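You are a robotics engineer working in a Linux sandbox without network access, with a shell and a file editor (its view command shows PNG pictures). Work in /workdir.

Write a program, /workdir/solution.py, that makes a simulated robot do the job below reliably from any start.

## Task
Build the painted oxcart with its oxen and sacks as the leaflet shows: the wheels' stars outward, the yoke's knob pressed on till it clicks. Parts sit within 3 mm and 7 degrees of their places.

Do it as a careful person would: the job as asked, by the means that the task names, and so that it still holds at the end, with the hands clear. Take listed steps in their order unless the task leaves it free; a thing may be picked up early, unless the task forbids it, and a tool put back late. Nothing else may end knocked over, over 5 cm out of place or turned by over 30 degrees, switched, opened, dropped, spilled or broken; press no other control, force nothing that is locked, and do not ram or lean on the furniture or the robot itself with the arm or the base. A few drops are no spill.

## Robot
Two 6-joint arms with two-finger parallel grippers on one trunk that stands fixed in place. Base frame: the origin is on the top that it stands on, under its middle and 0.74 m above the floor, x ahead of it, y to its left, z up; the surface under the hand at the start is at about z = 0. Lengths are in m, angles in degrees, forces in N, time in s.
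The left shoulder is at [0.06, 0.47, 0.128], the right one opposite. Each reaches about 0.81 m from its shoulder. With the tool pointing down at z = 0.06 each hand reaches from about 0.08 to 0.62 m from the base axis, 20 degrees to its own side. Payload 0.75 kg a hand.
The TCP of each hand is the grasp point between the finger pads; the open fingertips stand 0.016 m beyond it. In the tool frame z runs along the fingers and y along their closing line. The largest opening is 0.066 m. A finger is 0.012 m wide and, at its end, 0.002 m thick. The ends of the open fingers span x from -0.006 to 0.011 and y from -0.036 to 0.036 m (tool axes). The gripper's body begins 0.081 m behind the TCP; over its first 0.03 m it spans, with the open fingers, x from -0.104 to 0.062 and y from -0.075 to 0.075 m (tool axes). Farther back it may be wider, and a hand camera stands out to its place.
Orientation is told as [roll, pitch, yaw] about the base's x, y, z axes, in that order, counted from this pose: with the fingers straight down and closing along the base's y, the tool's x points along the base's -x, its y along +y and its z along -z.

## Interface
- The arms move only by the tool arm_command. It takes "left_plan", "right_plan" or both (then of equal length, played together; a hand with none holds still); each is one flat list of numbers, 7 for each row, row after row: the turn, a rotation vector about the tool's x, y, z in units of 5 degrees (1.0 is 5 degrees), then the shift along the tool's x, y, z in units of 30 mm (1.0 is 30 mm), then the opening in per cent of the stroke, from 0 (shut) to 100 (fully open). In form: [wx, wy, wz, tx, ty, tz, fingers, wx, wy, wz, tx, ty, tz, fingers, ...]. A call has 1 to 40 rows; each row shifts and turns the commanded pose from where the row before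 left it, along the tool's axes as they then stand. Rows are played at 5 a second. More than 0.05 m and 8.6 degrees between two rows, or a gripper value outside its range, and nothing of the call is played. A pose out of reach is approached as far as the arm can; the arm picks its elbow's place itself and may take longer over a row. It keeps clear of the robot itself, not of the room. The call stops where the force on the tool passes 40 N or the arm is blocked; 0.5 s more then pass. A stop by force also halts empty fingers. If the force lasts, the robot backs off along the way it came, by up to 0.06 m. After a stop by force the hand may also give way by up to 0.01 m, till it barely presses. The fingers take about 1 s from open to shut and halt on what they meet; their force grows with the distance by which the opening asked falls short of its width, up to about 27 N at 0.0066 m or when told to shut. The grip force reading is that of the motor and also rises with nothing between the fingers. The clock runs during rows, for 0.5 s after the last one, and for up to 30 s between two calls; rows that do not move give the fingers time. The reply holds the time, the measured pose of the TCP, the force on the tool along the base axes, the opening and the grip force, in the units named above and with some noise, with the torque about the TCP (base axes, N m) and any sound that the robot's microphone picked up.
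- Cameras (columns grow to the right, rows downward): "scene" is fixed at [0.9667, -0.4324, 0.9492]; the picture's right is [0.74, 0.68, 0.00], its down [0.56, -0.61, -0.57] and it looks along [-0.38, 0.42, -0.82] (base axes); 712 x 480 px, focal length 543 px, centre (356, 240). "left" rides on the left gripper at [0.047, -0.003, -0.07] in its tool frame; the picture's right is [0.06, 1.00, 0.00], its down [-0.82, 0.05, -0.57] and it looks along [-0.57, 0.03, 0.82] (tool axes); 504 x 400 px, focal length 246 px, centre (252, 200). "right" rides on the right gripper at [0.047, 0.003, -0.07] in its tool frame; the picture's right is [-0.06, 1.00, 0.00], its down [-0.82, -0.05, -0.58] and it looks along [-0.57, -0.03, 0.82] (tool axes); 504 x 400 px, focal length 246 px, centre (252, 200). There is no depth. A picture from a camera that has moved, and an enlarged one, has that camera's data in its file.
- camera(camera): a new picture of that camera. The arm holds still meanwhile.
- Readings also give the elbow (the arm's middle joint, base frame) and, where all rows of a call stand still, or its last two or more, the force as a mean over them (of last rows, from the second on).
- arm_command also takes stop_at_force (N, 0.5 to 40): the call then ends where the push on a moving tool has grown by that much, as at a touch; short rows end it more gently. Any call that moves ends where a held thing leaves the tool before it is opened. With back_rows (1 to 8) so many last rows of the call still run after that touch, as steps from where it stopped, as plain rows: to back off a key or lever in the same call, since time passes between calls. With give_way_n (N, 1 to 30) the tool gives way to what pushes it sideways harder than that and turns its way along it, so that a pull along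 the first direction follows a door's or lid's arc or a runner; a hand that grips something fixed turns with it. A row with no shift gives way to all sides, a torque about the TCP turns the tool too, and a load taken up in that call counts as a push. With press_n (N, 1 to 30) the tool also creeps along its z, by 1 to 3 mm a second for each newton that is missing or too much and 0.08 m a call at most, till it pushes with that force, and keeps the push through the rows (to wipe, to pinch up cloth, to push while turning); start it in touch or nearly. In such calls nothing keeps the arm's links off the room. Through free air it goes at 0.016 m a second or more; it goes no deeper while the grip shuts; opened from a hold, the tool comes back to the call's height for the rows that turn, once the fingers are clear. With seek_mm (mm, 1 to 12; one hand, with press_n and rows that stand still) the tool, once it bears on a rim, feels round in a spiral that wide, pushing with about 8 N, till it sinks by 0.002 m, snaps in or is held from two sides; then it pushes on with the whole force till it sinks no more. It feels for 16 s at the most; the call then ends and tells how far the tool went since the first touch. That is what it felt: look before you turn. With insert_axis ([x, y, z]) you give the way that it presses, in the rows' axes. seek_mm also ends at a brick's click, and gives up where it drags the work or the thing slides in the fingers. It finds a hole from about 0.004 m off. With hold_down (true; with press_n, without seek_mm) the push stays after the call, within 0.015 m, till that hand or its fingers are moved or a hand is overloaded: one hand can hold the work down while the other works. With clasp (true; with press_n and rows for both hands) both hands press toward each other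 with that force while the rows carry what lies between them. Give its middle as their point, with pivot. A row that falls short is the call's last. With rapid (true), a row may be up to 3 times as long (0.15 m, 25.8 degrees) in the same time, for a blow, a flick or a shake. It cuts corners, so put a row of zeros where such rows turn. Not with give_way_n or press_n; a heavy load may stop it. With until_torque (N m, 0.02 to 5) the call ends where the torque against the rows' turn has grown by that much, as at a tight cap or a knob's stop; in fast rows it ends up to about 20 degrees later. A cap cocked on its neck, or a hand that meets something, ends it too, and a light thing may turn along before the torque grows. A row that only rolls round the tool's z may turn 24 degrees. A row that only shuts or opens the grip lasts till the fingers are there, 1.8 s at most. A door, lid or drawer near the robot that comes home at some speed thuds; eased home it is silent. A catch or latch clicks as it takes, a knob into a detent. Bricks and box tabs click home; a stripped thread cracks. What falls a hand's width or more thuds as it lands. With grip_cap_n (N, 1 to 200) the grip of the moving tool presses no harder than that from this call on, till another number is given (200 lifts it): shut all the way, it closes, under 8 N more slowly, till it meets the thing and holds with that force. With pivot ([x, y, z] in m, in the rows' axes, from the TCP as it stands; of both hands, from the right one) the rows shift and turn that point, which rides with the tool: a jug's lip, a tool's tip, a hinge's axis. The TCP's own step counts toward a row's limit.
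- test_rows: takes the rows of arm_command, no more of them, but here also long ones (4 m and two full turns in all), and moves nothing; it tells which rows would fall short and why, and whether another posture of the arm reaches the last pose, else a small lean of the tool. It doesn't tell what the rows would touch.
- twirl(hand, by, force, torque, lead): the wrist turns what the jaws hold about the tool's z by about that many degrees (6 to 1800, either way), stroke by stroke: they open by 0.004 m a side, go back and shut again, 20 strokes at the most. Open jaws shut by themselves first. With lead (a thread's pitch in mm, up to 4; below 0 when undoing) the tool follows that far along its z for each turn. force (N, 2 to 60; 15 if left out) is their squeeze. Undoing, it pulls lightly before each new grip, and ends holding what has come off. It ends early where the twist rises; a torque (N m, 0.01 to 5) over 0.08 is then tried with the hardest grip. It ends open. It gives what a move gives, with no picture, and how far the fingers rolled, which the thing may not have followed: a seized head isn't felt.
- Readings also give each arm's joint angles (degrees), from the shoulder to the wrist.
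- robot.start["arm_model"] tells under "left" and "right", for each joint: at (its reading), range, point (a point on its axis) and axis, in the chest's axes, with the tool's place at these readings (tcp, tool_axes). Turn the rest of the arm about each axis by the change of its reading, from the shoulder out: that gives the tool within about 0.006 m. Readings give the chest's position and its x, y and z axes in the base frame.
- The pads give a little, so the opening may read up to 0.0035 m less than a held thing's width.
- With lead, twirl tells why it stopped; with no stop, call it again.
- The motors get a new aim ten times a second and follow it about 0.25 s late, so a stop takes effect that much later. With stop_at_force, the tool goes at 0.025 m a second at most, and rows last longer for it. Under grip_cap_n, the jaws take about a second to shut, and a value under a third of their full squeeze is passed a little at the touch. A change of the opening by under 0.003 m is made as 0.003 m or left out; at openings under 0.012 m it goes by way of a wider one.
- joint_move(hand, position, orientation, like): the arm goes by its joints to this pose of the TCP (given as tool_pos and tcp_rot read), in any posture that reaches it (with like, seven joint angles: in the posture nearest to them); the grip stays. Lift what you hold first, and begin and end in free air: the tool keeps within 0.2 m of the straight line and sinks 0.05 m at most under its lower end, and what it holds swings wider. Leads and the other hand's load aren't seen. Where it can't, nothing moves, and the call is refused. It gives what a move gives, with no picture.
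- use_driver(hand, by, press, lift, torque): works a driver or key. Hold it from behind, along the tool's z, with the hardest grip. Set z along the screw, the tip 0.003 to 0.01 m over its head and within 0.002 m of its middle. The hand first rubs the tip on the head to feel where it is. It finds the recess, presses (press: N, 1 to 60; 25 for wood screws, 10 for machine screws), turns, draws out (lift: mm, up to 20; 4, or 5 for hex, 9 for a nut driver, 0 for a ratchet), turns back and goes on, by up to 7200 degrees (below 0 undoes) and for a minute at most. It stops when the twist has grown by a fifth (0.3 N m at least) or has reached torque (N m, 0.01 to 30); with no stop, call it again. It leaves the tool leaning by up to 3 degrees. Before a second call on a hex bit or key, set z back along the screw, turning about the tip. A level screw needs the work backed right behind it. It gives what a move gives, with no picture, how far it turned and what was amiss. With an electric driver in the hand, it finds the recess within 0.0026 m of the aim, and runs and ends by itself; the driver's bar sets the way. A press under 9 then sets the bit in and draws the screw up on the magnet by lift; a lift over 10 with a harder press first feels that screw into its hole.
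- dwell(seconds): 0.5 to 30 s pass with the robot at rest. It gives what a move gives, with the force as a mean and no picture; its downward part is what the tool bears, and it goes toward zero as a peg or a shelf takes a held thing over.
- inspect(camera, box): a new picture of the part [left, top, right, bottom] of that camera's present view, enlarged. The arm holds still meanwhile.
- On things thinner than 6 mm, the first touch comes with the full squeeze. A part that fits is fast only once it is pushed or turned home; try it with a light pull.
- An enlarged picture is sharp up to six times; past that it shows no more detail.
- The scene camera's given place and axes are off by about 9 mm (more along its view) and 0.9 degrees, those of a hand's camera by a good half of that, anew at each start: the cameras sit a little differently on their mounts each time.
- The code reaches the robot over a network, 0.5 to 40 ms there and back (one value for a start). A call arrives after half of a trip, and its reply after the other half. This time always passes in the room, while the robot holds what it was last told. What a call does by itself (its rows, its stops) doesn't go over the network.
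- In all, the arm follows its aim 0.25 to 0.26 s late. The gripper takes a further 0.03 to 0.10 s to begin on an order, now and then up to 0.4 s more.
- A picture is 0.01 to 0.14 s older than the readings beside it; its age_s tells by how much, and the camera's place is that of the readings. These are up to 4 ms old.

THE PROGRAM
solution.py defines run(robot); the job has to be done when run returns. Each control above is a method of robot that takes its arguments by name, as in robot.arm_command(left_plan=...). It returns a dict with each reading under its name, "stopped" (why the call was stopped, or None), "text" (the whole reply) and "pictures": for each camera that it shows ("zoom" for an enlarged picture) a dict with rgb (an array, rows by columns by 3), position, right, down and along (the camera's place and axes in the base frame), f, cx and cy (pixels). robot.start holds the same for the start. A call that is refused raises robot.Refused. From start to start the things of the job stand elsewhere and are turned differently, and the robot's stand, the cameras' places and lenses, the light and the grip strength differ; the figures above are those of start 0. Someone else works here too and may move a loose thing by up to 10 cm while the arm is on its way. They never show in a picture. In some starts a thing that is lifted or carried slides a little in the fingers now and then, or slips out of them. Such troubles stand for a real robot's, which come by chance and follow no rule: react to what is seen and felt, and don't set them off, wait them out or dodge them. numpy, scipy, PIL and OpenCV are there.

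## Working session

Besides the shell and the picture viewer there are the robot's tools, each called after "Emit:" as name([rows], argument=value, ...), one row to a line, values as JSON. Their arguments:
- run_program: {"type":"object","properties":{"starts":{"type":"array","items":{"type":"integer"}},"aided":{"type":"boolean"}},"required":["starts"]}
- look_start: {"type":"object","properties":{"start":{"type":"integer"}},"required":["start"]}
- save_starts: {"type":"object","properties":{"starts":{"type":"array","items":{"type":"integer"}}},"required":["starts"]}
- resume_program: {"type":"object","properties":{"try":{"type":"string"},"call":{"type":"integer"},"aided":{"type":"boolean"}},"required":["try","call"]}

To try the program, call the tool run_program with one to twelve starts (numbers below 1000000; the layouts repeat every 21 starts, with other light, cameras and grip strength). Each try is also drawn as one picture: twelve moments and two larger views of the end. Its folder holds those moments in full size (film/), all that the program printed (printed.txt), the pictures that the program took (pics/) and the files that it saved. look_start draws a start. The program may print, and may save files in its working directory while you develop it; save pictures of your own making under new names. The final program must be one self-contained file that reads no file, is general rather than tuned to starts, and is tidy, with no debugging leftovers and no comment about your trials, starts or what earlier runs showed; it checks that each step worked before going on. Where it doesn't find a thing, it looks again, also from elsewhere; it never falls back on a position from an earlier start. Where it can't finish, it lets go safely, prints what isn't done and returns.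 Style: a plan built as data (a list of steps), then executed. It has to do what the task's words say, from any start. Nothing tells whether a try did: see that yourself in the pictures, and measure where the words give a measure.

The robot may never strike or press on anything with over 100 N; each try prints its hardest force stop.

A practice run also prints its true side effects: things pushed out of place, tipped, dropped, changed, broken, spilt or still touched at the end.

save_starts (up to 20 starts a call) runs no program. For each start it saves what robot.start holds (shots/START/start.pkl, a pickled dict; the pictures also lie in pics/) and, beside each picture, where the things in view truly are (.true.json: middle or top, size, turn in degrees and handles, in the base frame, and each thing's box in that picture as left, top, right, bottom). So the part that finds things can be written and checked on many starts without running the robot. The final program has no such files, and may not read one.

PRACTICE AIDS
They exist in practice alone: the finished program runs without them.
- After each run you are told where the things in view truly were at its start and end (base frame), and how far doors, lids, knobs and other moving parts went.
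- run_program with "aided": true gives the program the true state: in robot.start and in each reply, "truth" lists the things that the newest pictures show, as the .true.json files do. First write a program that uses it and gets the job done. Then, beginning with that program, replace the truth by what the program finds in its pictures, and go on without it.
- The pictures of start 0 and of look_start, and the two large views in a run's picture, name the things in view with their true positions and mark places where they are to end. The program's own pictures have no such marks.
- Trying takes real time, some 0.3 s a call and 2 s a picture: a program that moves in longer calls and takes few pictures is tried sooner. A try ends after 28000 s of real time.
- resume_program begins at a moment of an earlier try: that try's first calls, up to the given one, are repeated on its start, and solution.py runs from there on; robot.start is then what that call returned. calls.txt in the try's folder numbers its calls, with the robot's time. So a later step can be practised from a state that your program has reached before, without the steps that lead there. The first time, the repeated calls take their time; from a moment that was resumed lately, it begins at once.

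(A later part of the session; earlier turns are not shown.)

```bash
cd /workdir && cat src/a_geom.py src/b_shape.py src/c_parts.py
```

```text
"""Builds the painted oxcart: finds each part in the pictures, plans a grip, sets the part in and checks it."""
import itertools
import time
from collections import Counter, namedtuple
from functools import lru_cache

import cv2
import numpy as np
from scipy import ndimage
from scipy.spatial import ConvexHull
from scipy.spatial.transform import Rotation

MM = 0.001
DEG = np.pi / 180
EX, EY, EZ = np.eye(3)
BOTH = (-1, 1)
TWIST_UNITS = np.array([DEG] * 3 + [MM] * 3)
SIDE = {"left": 1, "right": -1}
OTHER = {"left": "right", "right": "left"}


# ---------------------------------------------------------------- rigid motions

def unit(v):
    v = np.asarray(v, float)
    return v / np.maximum(np.linalg.norm(v, axis=-1, keepdims=True), 1e-12)


def norm(v):
    return np.linalg.norm(v, axis=-1)


def rot(vector):
    """Rotation matrix of a rotation vector (radians)."""
    return cv2.Rodrigues(np.asarray(vector, float))[0]


def rotvec(matrix):
    return Rotation.from_matrix(matrix).as_rotvec()


def pose(position=(0, 0, 0), rotation=None):
    out = np.eye(4)
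    out[:3, 3] = position
    if rotation is not None:
        out[:3, :3] = rotation
    return out


def flat_pose(x, y, z, yaw=0.0):
    return pose((x, y, z), rot(EZ * yaw))


def inv(t):
    return pose(-t[:3, :3].T @ t[:3, 3], t[:3, :3].T)


def carry(t, points):
    return np.asarray(points, float) @ t[:3, :3].T + t[:3, 3]


def shifted(t, by):
    return pose(t[:3, 3] + by, t[:3, :3])


def nudged(t, twist):
    """The pose turned about its own origin and shifted, both in base axes."""
    return pose(t[:3, 3] + twist[3:], rot(twist[:3]) @ t[:3, :3])


def twist_between(a, b):
    """The twist that nudges pose a to pose b."""
    return np.r_[rotvec(b[:3, :3] @ a[:3, :3].T), b[:3, 3] - a[:3, 3]]


def gap_between(a, b):
    twist = twist_between(a, b)
    return norm(twist[3:]), norm(twist[:3])


def yaw_of(t):
    return np.arctan2(t[1, 0], t[0, 0])


def wrap(angle):
    return (angle + np.pi) % (2 * np.pi) - np.pi


def line(a, b, step, turn):
    """Poses from a (left out) to b, no farther apart than step and turn."""
    twist = twist_between(a, b)
    count = max(1, int(np.ceil(max(norm(twist[3:]) / step, norm(twist[:3]) / turn))))
    return [nudged(a, twist * (i + 1) / count) for i in range(count)]


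def spread(*sizes):
    """Covariance of a pose from its spreads: three in degrees, three in mm."""
    return np.diag((TWIST_UNITS * sizes) ** 2)


def tool_rotation(closing, approach):
    z = unit(approach)
    y = unit(closing - z * (closing @ z))
    return np.stack([np.cross(y, z), y, z], 1)


# ---------------------------------------------------------------- arm kinematics

DOWN = np.diag([-1.0, 1.0, -1.0])
UPPER_ARM, UPPER_BEND, FOREARM, WRIST = 0.3059, 11.22 * DEG, 0.300, 0.1998
JOINT_LOW = np.array([-100, -60, -80, -150, 15, -160]) * DEG
JOINT_HIGH = np.array([100, 67, 70, 150, 118, 160]) * DEG
FLANGE = np.array([[0.0, 0, 1], [0, 1, 0], [-1, 0, 0]])


def arm_frames(shoulder, q):
    """Tool pose, with each joint's axis and a point on it, for the joint angles q."""
    axes, points = [], []
    r, p = np.eye(3), np.array(shoulder, float)
    upper = UPPER_ARM * np.array([np.sin(UPPER_BEND), 0, np.cos(UPPER_BEND)])
    links = (0 * EX, upper, 0 * EX, FOREARM * EX, 0 * EX, WRIST * EX)
    for axis, angle, link in zip((EZ, EY, EY, EX, EY, EX), q, links):
        axes.append(r @ axis)
        points.append(p)
        r = r @ rot(axis * angle)
        p = p + r @ link
    return pose(p, r @ FLANGE), np.array(axes), np.array(points)


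def jacobian(shoulder, q):
    tool, axes, points = arm_frames(shoulder, q)
    return np.vstack([axes.T, np.cross(axes, tool[:3, 3] - points).T])


def gravity_torques(q):
    tool, axes, points = arm_frames((0, 0, 0), q)
    links = ((0.8, 0.3 * points[1] + 0.7 * points[2], 1), (0.75, 0.38 * points[2] + 0.62 * points[4], 2),
             (0.75, 0.6 * points[4] + 0.4 * tool[:3, 3], 5))
    return sum(mass * (np.cross(centre - points, -9.8 * EZ) * axes).sum(1) * (np.arange(6) <= last)
               for mass, centre, last in links)


def joints_for(shoulder, tools):
    """Joint angles (elbow up, wrist bent down) and shoulder-wrist span for tool poses."""
    tools = np.asarray(tools)
    w = tools[..., :3, 3] - WRIST * tools[..., :3, 2] - shoulder
    span = norm(w)
    d = np.clip(span, 0.05, UPPER_ARM + FOREARM - 1e-6)
    q1 = np.arctan2(w[..., 1], w[..., 0])
    lift = np.arccos((UPPER_ARM ** 2 + d ** 2 - FOREARM ** 2) / (2 * UPPER_ARM * d))
    inner = np.arccos((UPPER_ARM ** 2 + FOREARM ** 2 - d ** 2) / (2 * UPPER_ARM * FOREARM))
    q2 = np.arctan2(np.hypot(w[..., 0], w[..., 1]), w[..., 2]) - lift - UPPER_BEND
    q3 = np.pi / 2 - inner + UPPER_BEND
    s1, c1, s, c = np.sin(q1), np.cos(q1), np.sin(q2 + q3), np.cos(q2 + q3)
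    fore = np.stack([np.stack([c1 * c, s1 * c, -s], -1), np.stack([-s1, c1, 0 * s], -1),
                     np.stack([c1 * s, s1 * s, c], -1)], -2)
    m = fore @ tools[..., :3, :3] @ FLANGE.T
    q4 = np.arctan2(m[..., 1, 0], -m[..., 2, 0])
    q5 = np.arccos(np.clip(m[..., 0, 0], -1, 1))
    q6 = np.arctan2(m[..., 0, 1], m[..., 0, 2])
    return np.stack([q1, q2, q3, q4, q5, q6], -1), span


def read_joints(reply, hand):
    """The reply's joint angles in the sense that arm_frames uses."""
    a = np.array(reply[hand + "_joint angles"])[[0, 1, 3, 4, 5, 6]] * DEG
    s = -SIDE[hand]
    return a * [s, 1, 1, s, 1, s] - [0, 0, np.pi / 2, 0, 0, 0]


def read_tool(reply, hand):
    turn = Rotation.from_euler("xyz", reply[hand + "_tcp_rot"], degrees=True).as_matrix()
    return pose(reply[hand + "_tool_pos"], turn @ DOWN)


# ---------------------------------------------------------------- shapes (drawn in mm)

def box(x0, x1, y0, y1, z0, z1):
    return np.array(list(itertools.product((x0, x1), (y0, y1), (z0, z1))), float)


def bevelled(corners, by):
    inward = by * np.sign(corners.mean(0) - corners)
    return np.vstack([corners + inward * (1 - axis) for axis in np.eye(3)])


def post(x, y, half, z0, z1):
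    return box(x - half, x + half, y - half, y + half, z0, z1)


def turned(profile, at=(0, 0, 0), axis=2, sides=24):
    """A solid of revolution from (height, radius) pairs."""
    a = np.arange(sides) * 2 * np.pi / sides
    rings = [np.stack([r * np.cos(a), r * np.sin(a), h + 0 * a], 1) for h, r in profile]
    return np.roll(np.vstack(rings), axis + 1, 1) + at


def sawn(outline, half, y=0):
    """A slab across y from an (x, z) outline."""
    return np.array([(x, y + s * half, z) for x, z in outline for s in (-1, 1)], float)


def mirrored(outline):
    return list(outline) + [(-x, z) for x, z in outline]


class Shape:
    """Painted convex pieces, with what is needed to draw them and to keep clear of them."""

    def __init__(self, pieces):
        self.paints = np.array([paint for paint, _ in pieces])
        self.corners, self.faces, self.triangles, edges = [], [], [], []
        for index, (_, points) in enumerate(pieces):
            points = points * MM
            hull = ConvexHull(points)
            planes, face = np.unique(hull.equations.round(6) + 0.0, axis=0, return_inverse=True)
            self.corners.append(points[hull.vertices])
            self.faces.append(planes)
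            self.triangles.extend(points[hull.simplices])
            for i, k in itertools.product(range(len(face)), range(3)):
                j = hull.neighbors[i, k]
                if i < j and planes[face[i], :3] @ planes[face[j], :3] < 0.9999:
                    a, b = points[np.delete(hull.simplices[i], k)]
                    edges.append(np.r_[a, b, planes[face[i], :3], planes[face[j], :3], index])
        self.edges = np.array(edges)
        self.points = np.vstack(self.corners)
        self.lows = np.array([c.min(0) for c in self.corners])
        self.highs = np.array([c.max(0) for c in self.corners])
        self.middle = (self.points.min(0) + self.points.max(0)) / 2
        self.radius = norm(self.points - self.middle).max()
        self.bounds = box(*np.c_[self.points.min(0), self.points.max(0)].ravel())

    @lru_cache(maxsize=None)
    def skin(self, spacing):
        """Points about this far apart all over the surface."""
        points = [self.points]
        for a, b, c in self.triangles:
            count = 1 + int(norm([b - a, c - a, c - b]).max() / spacing)
            u, v = np.tril_indices(count + 1)
            points.append(a + (np.outer(u - v, b - a) + np.outer(v, c - a)) / count)
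        points = np.vstack(points)
        return points[np.unique((points / spacing).round(), axis=0, return_index=True)[1]]

    def cast(self, origin, rays):
        """Depth, piece and surface normal where each ray first meets the shape."""
        depth, piece, normal = np.full(len(rays), np.inf), np.full(len(rays), -1), np.zeros((len(rays), 3))
        to = (self.lows + self.highs) / 2 - origin
        near = norm(to) ** 2 - (unit(rays) @ to.T) ** 2 < (norm(self.highs - self.lows) / 2) ** 2
        for k in np.flatnonzero(near.any(0)):
            rows, planes = np.flatnonzero(near[:, k]), self.faces[k]
            rate = rays[rows] @ planes[:, :3].T + 1e-12
            t = -(planes[:, :3] @ origin + planes[:, 3]) / rate
            entries = np.where(rate < 0, t, -np.inf)
            enter = entries.max(1)
            hit = (enter < np.where(rate > 0, t, np.inf).min(1)) & (enter > 0) & (enter < depth[rows])
            rows = rows[hit]
            depth[rows], piece[rows], normal[rows] = enter[hit], k, planes[entries[hit].argmax(1), :3]
        return depth, piece, normal

    def clearance(self, points, far):
        """How far each point stays outside the shape, up to far."""
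        out, columns = np.full(len(points), far), points.T.copy()
        for low, high, planes in zip(self.lows, self.highs, self.faces):
            rows = np.flatnonzero(((columns > low[:, None] - far) & (columns < high[:, None] + far)).all(0))
            if len(rows):
                out[rows] = np.minimum(out[rows], (planes[:, :3] @ columns[:, rows] + planes[:, 3:]).max(0))
        return out


class Frame:
    """A pose in the base frame, which may ride on another frame."""

    def __init__(self, local=None, carrier=None):
        self.local, self.carrier = local, carrier

    @property
    def pose(self):
        return self.carrier.pose @ self.local if self.carrier else self.local

    @pose.setter
    def pose(self, place):
        self.local = inv(self.carrier.pose) @ place if self.carrier else place

    def ride_on(self, carrier):
        place, self.carrier = self.pose, carrier
        self.pose = place

    def chain(self):
        return [self] + (self.carrier.chain() if self.carrier else [])


class Body(Frame):
    def __init__(self, kind, local=None, carrier=None):
        super().__init__(local, carrier)
        self.kind, self.shape = kind, SHAPES[kind]

    @property
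    def middle(self):
        return carry(self.pose, self.shape.middle)


def clearance(points, bodies, far):
    """How far each point stays clear of the table and the bodies, up to far."""
    flat = points.reshape(-1, 3)
    least, columns = np.minimum(flat[:, 2], far), flat.T.copy()
    for body in bodies:
        corners = carry(body.pose, body.shape.bounds)
        rows = np.flatnonzero(((columns > corners.min(0)[:, None] - far) & (columns < corners.max(0)[:, None] + far)).all(0))
        if len(rows):
            least[rows] = np.minimum(least[rows], body.shape.clearance(carry(inv(body.pose), flat[rows]), far))
    return least.reshape(points.shape[:-1])


# ---------------------------------------------------------------- paints

# Ranges of hue (degrees), saturation and brightness.
PAINTS = {
    "red": (7, 18, 0.5, 1, 55, 255), "crimson": (-12, 5, 0.5, 1, 45, 255),
    "yellow": (38, 54, 0.68, 1, 55, 255), "brass": (33, 50, 0.6, 1, 30, 255),
    "green": (100, 175, 0.3, 1, 12, 160), "blue": (200, 250, 0.25, 1, 15, 220),
    "tan": (31, 42, 0.42, 0.7, 55, 220), "wood": (23, 33, 0.45, 0.85, 40, 220),
    "plate": (12, 25, 0.3, 0.9, 20, 95), "felt": (40, 170, 0, 0.27, 55, 200),
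    "white": (20, 90, 0, 0.3, 120, 255), "black": (-180, 180, 0, 0.33, 0, 55),
    "finger": (-180, 180, 0, 0.25, 0, 85), "hole": (-180, 180, 0, 1, 0, 80),
    "star": (-180, 180, 0, 1, 90, 255), "page": (20, 90, 0, 0.3, 100, 255)}


def features(rgb):
    """Hue, chroma and brightness."""
    rgb = np.asarray(rgb, np.float32)
    hsv = cv2.cvtColor(rgb.reshape(1, -1, 3), cv2.COLOR_RGB2HSV).reshape(rgb.shape)
    return np.stack([hsv[..., 0], hsv[..., 1] * hsv[..., 2], hsv[..., 2]], -1)


def likeness(feature, paint):
    """How well these colours pass for the paint, from 0 to 1."""
    hue, chroma, value = np.moveaxis(feature, -1, 0)
    h0, h1, s0, s1, v0, v1 = PAINTS[paint]
    off_hue = np.maximum(np.abs((hue - (h0 + h1) / 2 + 180) % 360 - 180) - (h1 - h0) / 2, 0)
    saturation = chroma / (value + 8)
    off = ((off_hue / (1.2 + 130 / (chroma + 1))) ** 2
           + ((saturation - np.clip(saturation, s0, s1)) / 0.08) ** 2
           + (np.log((value + 8) / (np.clip(value, v0, v1) + 8)) / 0.22) ** 2)
    return 1 / (1 + off / 3) ** 2


# ---------------------------------------------------------------- the kit and the gripper (mm)

FELT_TOP, PLATE_TOP, DECK_TOP = 10, 16, 92
AXLE_X, AXLE_Z, POLE_PIN_X = -75, 68, 115


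def bed_pieces():
    pieces = [
        ("plate", bevelled(box(-153.9, 153.9, -87.9, 87.9, 0, 15.7), 1)), ("plain", post(AXLE_X, 0, 12, 15, 60)),
        ("red", box(-143.8, -6.2, -51, 51, 78.2, DECK_TOP)), ("yellow", box(-6.2, 126.9, -6, 6, 78.3, 89.9)),
        ("blue", box(-83.9, -66.1, -54.4, 54.4, 60.1, 78.2)), ("brass", post(POLE_PIN_X, 0, 3, 89.9, 101.5)),
        ("brass", turned([(101, 2.4), (109.4, 2.4), (111, 1.5)], (POLE_PIN_X, 0, 0), sides=12)),
        ("wood", turned([(-88.8, 6), (88.8, 6)], (AXLE_X, 0, AXLE_Z), axis=1))]
    for s in BOTH:
        pieces += [("hole", post(AXLE_X + a * 58, s * 40, 5.1, DECK_TOP, DECK_TOP + 0.02)) for a in BOTH]
        pieces += [("hole", turned([(5, 2.2), (6.01, 2.2)], (AXLE_X, s * 80, AXLE_Z), sides=12))]
        pieces += [("plate", box(x0, x1, s * y0, s * y1, 15, 21.5)) for x0, x1, y0, y1 in (
            (23.5, 116.5, 20.6, 24.3), (23.5, 116.5, 55.7, 59.4), (23.5, 27.5, 20.6, 59.4), (112.5, 116.5, 20.6, 59.4))]
    return pieces


def tray_pieces(inward):
    pieces = [("felt", box(-69.0, 239.5, -104.6, 174.4, 0, FELT_TOP)), ("wood", box(-34.8, 34.8, -9.8, 9.8, 10, 22)),
              ("wood", box(-49.8, -30.2, 75.2, 124.8, 10, 22)), ("wood", box(-29.3, 29.3, -80.5, -59.5, 10, 31.0)),
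              ("plain", box(-42, 42, -74, -66, 10, 18)), ("wood", turned([(10, 8.9), (28, 8.9)], (105, -70, 0)))]
    pieces += [("wood", turned([(10, 13.4), (24.5, 13.4)], (105, y, 0))) for y in (-10, 50)]
    return [(paint, points * [1, inward, 1]) for paint, points in pieces]


def ox_pieces(hide):
    trunk = [(18.6, 65.0), (6.7, 73.5), (-56.35, 65.0), (-59.65, 48.55), (-52.35, 33.2), (-7, 28.9), (18.6, 34.15)]
    pieces = [(hide, sawn(trunk, 13.5)), (hide, sawn([(39.2, 66.3), (18.6, 65.0), (18.6, 36), (39.2, 49.55)], 8.5)),
              (hide, sawn([(39.2, 68.55), (39.2, 48), (56.3, 40), (62.85, 46), (50.95, 68.55)], 9.9)),
              ("green", box(-57.7, 24.95, -14.3, 14.3, 0, 5.85))]
    for s in BOTH:
        pieces += [(hide, box(x - 4.7, x + 4.7, s * 4.6, s * 12.2, 5.85, 34)) for x in (10.75, -47.1)]
        pieces += [("horn", np.vstack([box(44, 50, s * 9, s * 10, 62, 68), box(45, 49, s * 18, s * 20, 67, 71),
                                       box(47, 49, s * 22, s * 23, 80, 81)]))]
    return pieces


def yoke_pieces():
    cuts = [(0, 0), (20.45, 0.15), (32.95, 5), (47.2, 5), (60.05, -0.15), (67, 2.1)]
    pieces = [("yellow" if i == 2 else "blue", sawn([(s * x, z + h) for x, z in cuts[i:i + 2] for h in (0, 11.85)], 6.5))
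              for i in range(5) for s in BOTH]
    return pieces + [("blue", turned([(0, 9.45), (11.85, 9.45)])), ("hole", post(0, 0, 3.0, -0.02, 12.2))]


def finger_pieces(side):
    def slab(rows):
        return np.array([(x, side * y, z) for x, z, back in rows for y in (0.108 * (16 - z) - 0.1, back)])

    blade = [(-0.6, 16, 0.6), (9.4, 16, 0.6), (-18.7, -31.6, 21.7), (18.9, -31.6, 21.7),
             (-25.7, -50, 26.2), (22.6, -50, 26.2)]
    knuckle = [(16.7, -33.4, 22.2), (24.9, -40.4, 23.9), (27.4, -44.8, 24.9), (27.4, -49.8, 26.2),
               (22.9, -55.7, 26), (15, -55, 26)]
    return [("finger", slab(blade)), ("finger", slab(knuckle)), ("robot", box(-19, 19, side * 7, side * 25, -72, -50))]


SHAPES = {name: Shape(pieces) for name, pieces in {
    "bed": bed_pieces(), "right tray": tray_pieces(1), "left tray": tray_pieces(-1),
    "leaflet": [("page", sawn([(0, 7), (-150, 266), (-153, 265), (-3, 6)], 210.5)),
                ("plain", sawn([(-250, 0), (-153, 260), (-4, 0)], 209))],
    "wheel": [("black", turned([(-3.95, 50.9), (3.95, 50.9)], sides=64)),
              ("red", turned([(-3.97, 50), (-3.95, 50)], sides=64)),
              ("star", turned([(3.95, 50), (3.97, 50)], sides=64)),
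              ("blue", turned([(3.95, 10.35), (12.8, 10.35)])), ("hole", turned([(-4, 6.25), (12.82, 6.25)]))],
    "linchpin": [("yellow", turned([(15.25, 6.2), (25.85, 6.2), (29, 2.6), (30, 1)])),
                 ("brass", turned([(0, 1.9), (15.25, 1.9)], sides=12))],
    "stake": [("green", post(0, 0, 4.05, 0, 51.75)), ("green", post(0, 0, 4.95, -11.45, 0))] + [
        ("green", np.vstack([box(2.8, 8.0, 2.8, 8.0, 0, 44.55), box(4.95, 8.0, 4.95, 8.0, 0, 49.75)]) * [a, b, 1])
        for a in BOTH for b in BOTH],
    "side": [("red", sawn(mirrored([(52.85, 0), (52.85, 40.05), (49, 42.6), (27, 45.7), (0, 46.65)]), 2.5))],
    "gate": [("blue", sawn(mirrored([(35.25, 0), (35.25, 44.0), (30, 51), (17, 57.95), (0, 60.55)]), 2.3))],
    "sack": [("tan", turned([(0, 17.9), (6, 23), (20, 23.85), (32, 23.85), (44, 20.65), (54, 8.65)])),
             ("tan", turned([(54, 6), (67.65, 12.5)], sides=12)),
             ("crimson", turned([(54.7, 8.75), (58.6, 8.75)], sides=12)),
             ("green", turned([(15.95, 23.85), (19.6, 23.85)])), ("green", turned([(23.7, 23.85), (27.4, 23.85)]))],
    "white ox": ox_pieces("white"), "black ox": ox_pieces("black"), "yoke": yoke_pieces(),
    "knob": [("crimson", turned([(0, 7.7), (9.45, 7.7)])),
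             ("crimson", turned([(9.45, 7.4), (15.0, 7.4), (16.5, 0.25)])),
             ("hole", turned([(-0.02, 3), (0, 3)], sides=12))],
    "finger 1": finger_pieces(1), "finger -1": finger_pieces(-1),
    "palm": [("robot", box(-20, 20, -75, 75, -100, -70)), ("robot", box(-32, 32, -30, 30, -210, -95)),
             ("robot", box(-104, -30, -25, 25, -145, -88))],
    "lens": [("robot", sawn([(39, -72), (51, -60), (63, -72), (51, -85), (20, -83), (20, -74)], 11))],
    "work space": [("plain", box(-165, 165, -135, 135, 0, 200))],
    "link": [("robot", box(-35, 335, -30, 30, -30, 30))]}.items()}

# A hold is a point to pinch, the line that the jaws close along, the width there, a cost, and the
# angles by which the tapering fingers may lean on the part.
Hold = namedtuple("Hold", "point closing width cost leans", defaults=((0, -5, 5),))
# A kind has a telling paint, a symmetry about its z (0: round), the sides it may rest on, and holds.
Kind = namedtuple("Kind", "paint fold rests holds", defaults=((),))
UPRIGHT = (0, 0, -1)
OXEN = ("white ox", "black ox")
OX_RESTS = (UPRIGHT, (0, 1, -0.1), (0, -1, -0.1))
OX_HOLDS = (Hold((7, 0, 58), EY, 27, 0.5), Hold((-15, 0, 56), EY, 27, 0), Hold((-36, 0, 54), EY, 27, 1),
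            Hold((-15, 7, 50), EZ, 41, 1), Hold((-15, -7, 50), EZ, 41, 1))
KINDS = {
    "bed": Kind("red", 1, (UPRIGHT,)), "leaflet": Kind("page", 1, (UPRIGHT,)),
    "left tray": Kind("felt", 1, (UPRIGHT,)), "right tray": Kind("felt", 1, (UPRIGHT,)),
    "wheel": Kind("black", 0, (UPRIGHT, (0.22, 0, 0.98), (1, 0, 0)),
                  (Hold((34, 0, 0), EZ, 8, 0), Hold((0, 0, 10), EX, 21, 4, (0,)))),
    "linchpin": Kind("yellow", 0, (UPRIGHT, (1, 0, -0.12)),
                     (Hold((0, 0, 21.5), EX, 12, 0, (0,)), Hold((0, 2, 21.5), EX, 12, 2, (0,)))),
    "stake": Kind("green", 4, (UPRIGHT, (1, 0, 0)),
                  (Hold((0, 0, 25), EX, 16, 0), Hold((0, 0, 39), EX, 16, 0.3), Hold((0, 0, 6), EX, 16, 2, (0,)))),
    "side": Kind("red", 2, (UPRIGHT, (0, 1, 0)),
                 (Hold((0, 0, 33), EY, 4.6, 0), Hold((28, 0, 33), EY, 4.6, 2), Hold((0, 2.2, 23.4), EZ, 47, 2, (0,)))),
    "gate": Kind("blue", 2, (UPRIGHT, (0, 1, 0)),
                 (Hold((0, 0, 42), EY, 4.6, 0), Hold((0, 0, 52), EY, 4.6, 0.7), Hold((20, 0, 46), EY, 4.6, 2),
                  Hold((24, 0, 12), EY, 4.6, 2, (0,)), Hold((0, 2.2, 30.2), EZ, 60, 2, (0,)))),
    "sack": Kind("tan", 0, (UPRIGHT, (1, 0, 0)), (Hold((0, 0, 59), EX, 22, 0, (0,)), Hold((0, 0, 28), EX, 47, 0, (0,)))),
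    "white ox": Kind("white", 1, OX_RESTS, OX_HOLDS), "black ox": Kind("black", 1, OX_RESTS, OX_HOLDS),
    "yoke": Kind("blue", 2, (UPRIGHT, (0, 1, 0), (0, 0, 1)),
                 (Hold((22, 0, 8), EY, 13, 0), Hold((40, 0, 11), EY, 13, 0.4), Hold((53, 0, 9.5), EY, 13, 1.5),
                  Hold((40, 0, 11), EZ, 12, 1))),
    "knob": Kind("crimson", 0, (UPRIGHT, (1, 0, 0), (0, 0, 1)), (Hold((0, 0, 8.5), EX, 15.3, 0, (0,)),))}


def nearest_twin(kind, place, like):
    """Of the poses that look the same as place, the one that is turned most like the other."""
    m, fold = place[:3, :3].T @ like[:3, :3], KINDS[kind].fold
    turn = np.arctan2(m[1, 0] - m[0, 1], m[0, 0] + m[1, 1])
    return place @ flat_pose(0, 0, 0, turn - wrap(turn * fold) / fold if fold else turn)


def mismatch(kind, a, b):
    """Distance and angle between two poses of a kind of thing."""
    middle = pose(SHAPES[kind].middle)
    return gap_between(nearest_twin(kind, a, b) @ middle, b @ middle)


def racked_parts(inward):
    """The parts that a tray holds in its racks, with their places on it."""
    return [("side", flat_pose(0, 0, 0.01)), ("gate", flat_pose(-0.04, 0.1 * inward, 0.01, np.pi / 2)),
            ("wheel", pose((0, -0.0695 * inward, 0.061), tool_rotation(EZ, -inward * EY))),
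            ("stake", flat_pose(0.105, -0.01 * inward, 0.024)), ("stake", flat_pose(0.105, 0.05 * inward, 0.024))]


# ---------------------------------------------------------------- the plan

# Each step sets a kind of part at a place on the bed. The part goes in along way; it meets its seat
# depth mm before it is home, and comes straight from lead mm before that.
Step = namedtuple("Step", "name kind place way depth lead")


def standing(name, kind, x, y, z, yaw, depth, lead):
    return Step(name, kind, flat_pose(x * MM, y * MM, z * MM, yaw * DEG), -EZ, depth * MM, lead * MM)


PLAN = [
    *(Step(f"{side} wheel", "wheel", pose(np.array([AXLE_X, s * 59.2, AXLE_Z]) * MM, tool_rotation(EZ, s * EY)),
           -s * EY, 33.6 * MM, 14 * MM) for side, s in SIDE.items()),
    *(standing(f"{side} linchpin", "linchpin", AXLE_X, s * 80, 59, 0, 15, 16) for side, s in SIDE.items()),
    *(standing(f"{end} {side} stake", "stake", AXLE_X + e * 58, s * 40, DECK_TOP, 0, 12, 16)
      for end, e in (("front", 1), ("rear", -1)) for side, s in SIDE.items()),
    *(standing(f"{side} side", "side", AXLE_X, s * 40, DECK_TOP, 0, 53, 16) for side, s in SIDE.items()),
    standing("front gate", "gate", AXLE_X + 58, 0, DECK_TOP, 90, 53, 16),
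    standing("rear gate", "gate", AXLE_X - 58, 0, DECK_TOP, 90, 53, 16),
    standing("front sack", "sack", AXLE_X + 27, 0, DECK_TOP, 0, 0, 75),
    standing("rear sack", "sack", AXLE_X - 27, 0, DECK_TOP, 0, 0, 75),
    standing("white ox", "white ox", 86.6, -40, PLATE_TOP, 0, 6, 25),
    standing("black ox", "black ox", 86.6, 40, PLATE_TOP, 0, 6, 25),
    standing("yoke", "yoke", POLE_PIN_X, 0, 90, 90, 21, 16),
    standing("knob", "knob", POLE_PIN_X, 0, 102, 0, 9, 16)]
```

```bash
cd /workdir && cat src/d_see.py src/e_find.py
```

```text
# ---------------------------------------------------------------- pictures

def camera_pose(shot):
    axes = np.stack([shot["right"], shot["down"], shot["along"]], 1)
    return pose(shot["position"], Rotation.from_matrix(axes).as_matrix())


class Picture:
    def __init__(self, shot, eye):
        self.rgb, self.eye, self.f = np.asarray(shot["rgb"]), eye, shot["f"]
        self.centre = np.array([shot["cx"], shot["cy"]]) - 0.5
        self.size = np.array(self.rgb.shape[1::-1])

    def project(self, points):
        local = carry(inv(self.eye.pose), points)
        return self.centre + self.f * local[..., :2] / np.maximum(local[..., 2:], 1e-3), local[..., 2]

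    def rays(self, pixels):
        flat = (np.asarray(pixels, float) - self.centre) / self.f
        return np.concatenate([flat, np.ones_like(flat[..., :1])], -1) @ self.eye.pose[:3, :3].T

    def shows(self, pixels, margin=0):
        return ((pixels >= margin) & (pixels <= self.size - 1 - margin)).all(-1)

    def may_show(self, body):
        pixel, depth = self.project(body.middle)
        return depth > 0.01 and self.shows(pixel, -body.shape.radius * self.f / depth)

    def colours(self, pixels):
        grid = np.ascontiguousarray(pixels, np.float32).reshape(len(pixels), -1, 2)
        got = cv2.remap(self.rgb, grid, None, cv2.INTER_LINEAR, borderMode=cv2.BORDER_REPLICATE)
        return got.reshape(*np.shape(pixels)[:-1], 3).astype(np.float32)

    def cast(self, pixels, bodies):
        """Depth, body number, paint and normal of what the model expects at these pixels."""
        rays = self.rays(pixels)
        depth, which = np.full(len(rays), np.inf), np.full(len(rays), -1)
        paint, normal = np.full(len(rays), "", "U8"), np.zeros((len(rays), 3))
        origin, ways = self.eye.pose[:3, 3], unit(rays)
        for number, body in enumerate(bodies):
            to, r = body.middle - origin, body.pose[:3, :3]
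            rows = np.flatnonzero(to @ to - (ways @ to) ** 2 < body.shape.radius ** 2)
            if len(rows) and norm(to) > 0.03:
                d, piece, n = body.shape.cast(carry(inv(body.pose), origin), rays[rows] @ r)
                hit = d < depth[rows]
                rows = rows[hit]
                depth[rows], which[rows], normal[rows] = d[hit], number, n[hit] @ r.T
                paint[rows] = body.shape.paints[piece[hit]]
        return depth, which, paint, normal


def outline(picture, body, bodies, count=260):
    """Points on the edges of a body that should show: place, outward normal, paints on both sides."""
    e = body.shape.edges
    e = e[np.isin(body.shape.paints[e[:, 12].astype(int)], list(PAINTS))]
    view = carry(inv(body.pose), picture.eye.pose[:3, 3]) - e[:, :3]
    front_a, front_b = (e[:, 6:9] * view).sum(1) > 0, (e[:, 9:12] * view).sum(1) > 0
    e = e[(front_a != front_b) | (front_a & ((e[:, 6:9] * e[:, 9:12]).sum(1) < 0.5))]
    a, b = carry(body.pose, e[:, :3]), carry(body.pose, e[:, 3:6])
    lengths = np.r_[0, np.cumsum(norm(np.cross(b - a, unit(a - picture.eye.pose[:3, 3]))))]
    along = (np.arange(count * 12) + 0.5) / (count * 12) * lengths[-1]
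    k = np.searchsorted(lengths, along) - 1
    points = a[k] + (b - a)[k] * ((along - lengths[k]) / np.diff(lengths)[k])[:, None]
    pixels, depth = picture.project(points)
    keep = np.flatnonzero(picture.shows(pixels, 5) & (depth > 0.02))
    if len(keep) < 3:
        return None
    spacing = lengths[-1] / (count * 12) * picture.f / np.median(depth[keep])
    keep = keep[::max(1, len(keep) // count, int(2 / spacing))]
    points, pixels, depth, k = points[keep], pixels[keep], depth[keep], k[keep]
    tangent = unit(picture.project(points + 1e-4 * unit(b - a)[k])[0] - pixels)
    normals = tangent[:, ::-1] * [1, -1]
    bodies = [body] + [other for other in bodies if other is not body]
    n = len(points)
    sides = picture.cast(np.vstack([pixels - normals * 0.05, pixels + normals * 0.05,
                                    pixels - normals * 2.5, pixels + normals * 2.5]), bodies)
    d, which, paint, facing = (v.reshape(4, n, *v.shape[1:]) for v in sides)
    own = body.shape.paints[e[k, 12].astype(int)]
    mine = (which[:2] == 0) & (paint[:2] == own) & (np.abs(d[:2] - depth) < 0.6 * MM)
    inner, rows = np.where(mine[0], 0, 1), np.arange(n)
    outer = 1 - inner
    normals[inner == 1] *= -1
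    flat = ((facing[0] * facing[1]).sum(1) > 0.7) | (own == "finger")
    keep = mine.any(0) & (d[:2].min(0) > depth - 0.6 * MM) & ~(flat & (paint[0] == paint[1]))
    keep &= paint[2 + inner, rows] == own
    return points[keep], normals[keep], own[keep], paint[2 + outer, rows][keep]


def find_edges(picture, points, normals, inner, outer, reach):
    """How far along its normal each expected edge truly lies (pixels), and how sure that is."""
    pixels, depth = picture.project(points)
    span = float(np.clip(reach * picture.f / np.median(depth), 2.5, 150))
    step = max(1.0, span / 40)
    half = int(span / step) + 4
    t = np.arange(-half, half + 1) * step
    across = normals[:, None, ::-1] * [1, -1]
    spots = pixels[:, None] + t[:, None] * normals[:, None]
    colour = sum(picture.colours(spots + s * across) for s in (-1.2, 0, 1.2)) / 3
    colour = ndimage.gaussian_filter1d(colour, 0.7, axis=1)
    slope = norm(np.gradient(np.log(colour + 25), axis=1))
    score = slope ** 2 / (slope ** 2 + 0.05 ** 2) * (slope / (slope + 0.1)) ** 0.5
    for paint in np.unique(inner):
        rows = inner == paint
        like = likeness(features(colour[rows]), paint)
        behind, ahead = np.roll(like, 2, 1), np.roll(like, -2, 1)
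        same = (outer[rows] == paint)[:, None]
        score[rows] *= behind * np.where(same, ahead, 1 - 0.8 * ahead)
    peak = (slope >= np.roll(slope, 1, 1)) & (slope > np.roll(slope, -1, 1))
    score *= peak * np.exp(-0.5 * (t / span) ** 2) * (np.abs(t) <= span)
    best, rows = np.clip(score.argmax(1), 1, len(t) - 2), np.arange(len(points))
    a, b, c = slope[rows, best - 1], slope[rows, best], slope[rows, best + 1]
    fine = np.clip(0.5 * (a - c) / np.minimum(a - 2 * b + c, -1e-6), -0.5, 0.5)
    return t[best] + fine * step, score[rows, best]


def fit(sights, loose, bodies, reaches):
    """Move the loose frames till the model's edges lie on those in the pictures.

    sights: (picture, body) pairs; loose: frame -> covariance of its pose; reaches: how far to search (mm).
    Returns for each sight how many edges agree and how many should show, and each frame's covariance.
    """
    slot = {frame: slice(6 * i, 6 * i + 6) for i, frame in enumerate(loose)}
    expected = {frame: Frame(frame.local, frame.carrier) for frame in loose}
    for reach in reaches:
        found = {}
        for picture, body in sights:
            seen = outline(picture, body, bodies)
            if seen is not None and len(seen[0]) >= 3:
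                offset, sure = find_edges(picture, *seen, reach * MM)
                target = (picture.project(seen[0])[0] * seen[1]).sum(1) + offset
                found[picture, body] = carry(inv(body.pose), seen[0]), seen[1], target, sure
        for softness in (0.8, 0.5, 0.3, 0.2, 0.2):
            h, g = np.zeros((6 * len(slot),) * 2), np.zeros(6 * len(slot))
            votes = {sight: (0, 0) for sight in sights}
            for frame, at in slot.items():
                h[at, at] = np.linalg.inv(loose[frame])
                g[at] = h[at, at] @ twist_between(frame.pose, expected[frame].pose)
            for (picture, body), (local, normals, target, sure) in found.items():
                points = carry(body.pose, local)
                pixels, depth = picture.project(points)
                miss = target - (pixels * normals).sum(1)
                zoom = picture.f / np.maximum(depth, 0.02)
                pull = np.c_[normals, -((pixels - picture.centre) * normals).sum(1) / picture.f]
                pull = zoom[:, None] * pull @ picture.eye.pose[:3, :3].T
                noise = np.hypot(0.5, 0.15 * MM * zoom)
                weight = sure / (1 + (miss / np.maximum(noise * 1.5, softness * reach * MM * zoom)) ** 2) ** 2
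                weight /= noise ** 2 * (1 + len(miss) / 40)
                j = np.zeros((len(miss), len(g)))
                for frames, sign in ((body.chain(), 1), (picture.eye.chain(), -1)):
                    for frame in slot.keys() & frames:
                        j[:, slot[frame]] += sign * np.c_[np.cross(points - frame.pose[:3, 3], pull), pull]
                h += j.T @ (j * weight[:, None])
                g += j.T @ (weight * miss)
                votes[picture, body] = np.sum((sure > 0.1) & (np.abs(miss) < 3 * noise)), len(miss)
            change = np.linalg.solve(h, g)
            for frame, at in slot.items():
                frame.pose = nudged(frame.pose, change[at])
    covariance = np.linalg.inv(h)
    return Fit(votes, {frame: covariance[at, at] for frame, at in slot.items()})


class Fit(namedtuple("Fit", "votes covariance")):
    def count(self, bodies, eye=None):
        """How many edges of these bodies agree, and how many should show."""
        return sum((np.array(vote) for (picture, body), vote in self.votes.items()
                    if body in bodies and eye in (None, picture.eye)), np.zeros(2))

    def share(self, bodies, eye=None):
        agreeing, expected = self.count(bodies, eye)
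        return agreeing / (expected + 5)

    def credit(self, body, eye=None):
        """Like share, but a body that can't be seen counts as agreeing."""
        agreeing, expected = self.count([body], eye)
        return (agreeing + 12) / (expected + 12)


# ---------------------------------------------------------------- finding things

TABLE = np.array([[0.24, -0.62], [0.78, 0.66]])


def shrunk(picture, scale):
    size = np.maximum((picture.size * min(scale, 1)).round().astype(int), 8)
    scale = size / picture.size
    cx, cy = (picture.centre + 0.5) * scale
    rgb = cv2.resize(picture.rgb, tuple(size.tolist()), interpolation=cv2.INTER_AREA)
    return Picture({"rgb": rgb, "f": picture.f * scale.mean(), "cx": cx, "cy": cy}, picture.eye)


def drawn(picture, bodies, low, high):
    """The paints and depths that the bodies would show in this part of the picture."""
    grid = np.stack(np.meshgrid(np.arange(low[0], high[0]), np.arange(low[1], high[1])), -1)
    depth, _, paint, _ = picture.cast(grid.reshape(-1, 2), bodies)
    return paint.reshape(grid.shape[:2]), depth.reshape(grid.shape[:2])


class Evidence:
    """For each pixel of a shrunk picture, how much it speaks for each paint of a body."""

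    def __init__(self, picture, body, others, pixels=24):
        depth = picture.project(body.middle)[1]
        self.body, self.picture = body, shrunk(picture, pixels * depth / (picture.f * body.shape.radius))
        known, known_depth = drawn(self.picture, others, (0, 0), self.picture.size)
        self.hidden = known_depth < depth - body.shape.radius / 2
        feature, self.maps = features(self.picture.rgb), {}
        for paint in set(body.shape.paints) & set(PAINTS) - {"hole"}:
            like = likeness(feature, paint)
            taken = ndimage.binary_dilation(known == paint)
            weight = np.log((like + 0.1) / (max(like.mean(), 0.2) + 0.1))
            weight = np.where(taken, np.minimum(weight, 0), weight) * ~self.hidden
            self.maps[paint] = weight.astype(np.float32)

    def best_shift(self, place, span):
        """Slide the body's image by up to span pixels: summed evidence, its mean and the shift."""
        trial = Body(self.body.kind, place)
        corners = self.picture.project(carry(place, trial.shape.points))[0]
        corners = np.clip(corners, -span - 2, self.picture.size + span + 2)
        low, high = np.floor(corners.min(0)).astype(int), np.ceil(corners.max(0)).astype(int) + 1
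        paints = drawn(self.picture, [trial], low, high)[0]
        window = np.float32([[1, 0, span - low[0]], [0, 1, span - low[1]]])
        size = tuple((high - low + 2 * span).tolist())
        total = sum(cv2.matchTemplate(cv2.warpAffine(weight, window, size), np.float32(paints == paint), cv2.TM_CCORR)
                    for paint, weight in self.maps.items())
        _, score, _, at = cv2.minMaxLoc(total)
        free = cv2.warpAffine(np.float32(~self.hidden), window, size)[at[1]:, at[0]:][:len(paints), :paints.shape[1]]
        return score, score / (5 + (np.isin(paints, list(self.maps)) * free).sum()), np.array(at) - span

    def slide(self, place, span):
        """The pose slid level to where its image fits best, and the evidence for it."""
        score, _, shift = self.best_shift(place, span)
        middle, origin = carry(place, self.body.shape.middle), self.picture.eye.pose[:3, 3]
        ray = self.picture.rays(self.picture.project(middle)[0] + shift)
        return score, shifted(place, origin + ray * (middle[2] - origin[2]) / ray[2] - middle)


def floor_height(points, floors):
    """Height of the table, tray, plate or deck under each point."""
    height = np.zeros(np.shape(points)[:-1])
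    for body in floors:
        local = carry(inv(body.pose), points)[..., :2]
        for low, high in zip(body.shape.lows, body.shape.highs):
            if (high - low)[:2].min() > 0.08:
                over = ((local > low[:2]) & (local < high[:2])).all(-1) & (points[..., 2] > high[2])
                height = np.maximum(height, over * high[2])
    return height


def rest_rotations(kind, step):
    """Each way that a kind of thing may lie, at each heading that looks different."""
    for number, down in enumerate(KINDS[kind].rests):
        lying = Rotation.align_vectors([-EZ], [unit(down)])[0].as_matrix()
        fold = KINDS[kind].fold if abs(down[2]) == 1 else 1
        for yaw in np.arange(0, 360 / fold, step) if fold else [0]:
            yield number, rot(EZ * yaw * DEG) @ lying


def resting_on_ray(shape, rotation, origin, ray, floors):
    """The pose of a thing that lies on some floor with its middle on this ray."""
    half = (rotation @ shape.middle)[2] - (shape.points @ rotation[2]).min()
    for level in (DECK_TOP, PLATE_TOP, FELT_TOP, 0):
        middle = origin + ray * (level * MM + half - origin[2]) / ray[2]
        if floor_height(middle, floors) > (level - 1) * MM:
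            break
    return pose(middle - rotation @ shape.middle, rotation)


def commonness(rgb, region):
    """For each pixel, how many pixels of the region have nearly its colour."""
    light = np.log(rgb + 16.0)
    tone = np.stack([light[..., 1] / 0.15, (light[..., 0] - light[..., 1]) / 0.06 + 48,
                     (light[..., 1] - light[..., 2]) / 0.08 + 48], -1).astype(int) @ [10000, 100, 1]
    return np.bincount(tone[region], minlength=tone.max() + 1)[tone]


def likely_spots(picture, body, others, count):
    """Points over the table where patches of the body's telling paint are left unexplained."""
    paint, origin = KINDS[body.kind].paint, picture.eye.pose[:3, 3]
    known = drawn(picture, others, (0, 0), picture.size)[0]
    rays = picture.rays(np.stack(np.meshgrid(*map(np.arange, picture.size)), -1))
    height = min(body.shape.middle[2], 0.04) + FELT_TOP * MM
    depth = (height - origin[2]) / np.minimum(rays[..., 2], -0.05)
    spots = origin + rays * depth[..., None]
    inside = ((spots[..., :2] > TABLE[0]) & (spots[..., :2] < TABLE[1])).all(-1)
    if not inside.any():
        return
    taken = ndimage.binary_dilation(np.isin(known, [paint, "star", "page", "finger", "robot"]))
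    size = min(body.shape.radius, 0.12) * picture.f / np.median(depth[inside])
    feature = features(picture.rgb)
    like = likeness(feature, paint) * (inside & ~taken) / (1 + commonness(picture.rgb, inside) / size ** 2)
    like = cv2.GaussianBlur(np.float32(like), None, max(size / 4, 1.0))
    for _ in range(count):
        _, peak, _, at = cv2.minMaxLoc(like)
        if peak < 0.04:
            return
        yield spots[at[1], at[0]]
        cv2.circle(like, at, int(size) + 3, 0, -1)


def identify(picture, body, spot, others, floors):
    """Try each way that the body may lie near a spot; returns how well the best fits, and its pose."""
    origin = picture.eye.pose[:3, 3]
    trials = [(rest, resting_on_ray(body.shape, rotation, origin, spot - origin, floors))
              for rest, rotation in rest_rotations(body.kind, 12)]
    trial = Body(body.kind, trials[0][1])
    evidence = Evidence(picture, trial, others)
    ranked = sorted(((*evidence.slide(place, 26), rest) for rest, place in trials), key=lambda t: -t[0])
    chosen, results = [], [(0.0, 0.0, None)]
    for score, place, rest in ranked:
        rivals = [other for other, other_rest in chosen if other_rest == rest]
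        if score > 0.6 * ranked[0][0] > 0 and len(rivals) < 4 and all(
                mismatch(body.kind, place, other)[1] > 40 * DEG for other in rivals):
            chosen.append((place, rest))
    reach = np.clip(body.shape.radius / MM / 8, 2, 16)
    for place, _ in chosen[:8]:
        place = evidence.slide(place, 4)[1]
        trial.pose = resting_on_ray(body.shape, place[:3, :3], origin, carry(place, body.shape.middle) - origin, floors)
        lean = 6 if floors else 1
        for scale in (1, 0.7, 0.4):
            agree = fit([(picture, trial)], {trial: spread(lean, lean, 15, 20, 20, 3)}, others,
                        (reach * scale, reach * scale * 0.6)).share([trial])
        score, mean, _ = evidence.best_shift(trial.pose, 0)
        results.append((score * agree, agree * min(mean, 0.8) / 0.8, trial.pose))
    return max(results, key=lambda t: t[0])[1:]
```

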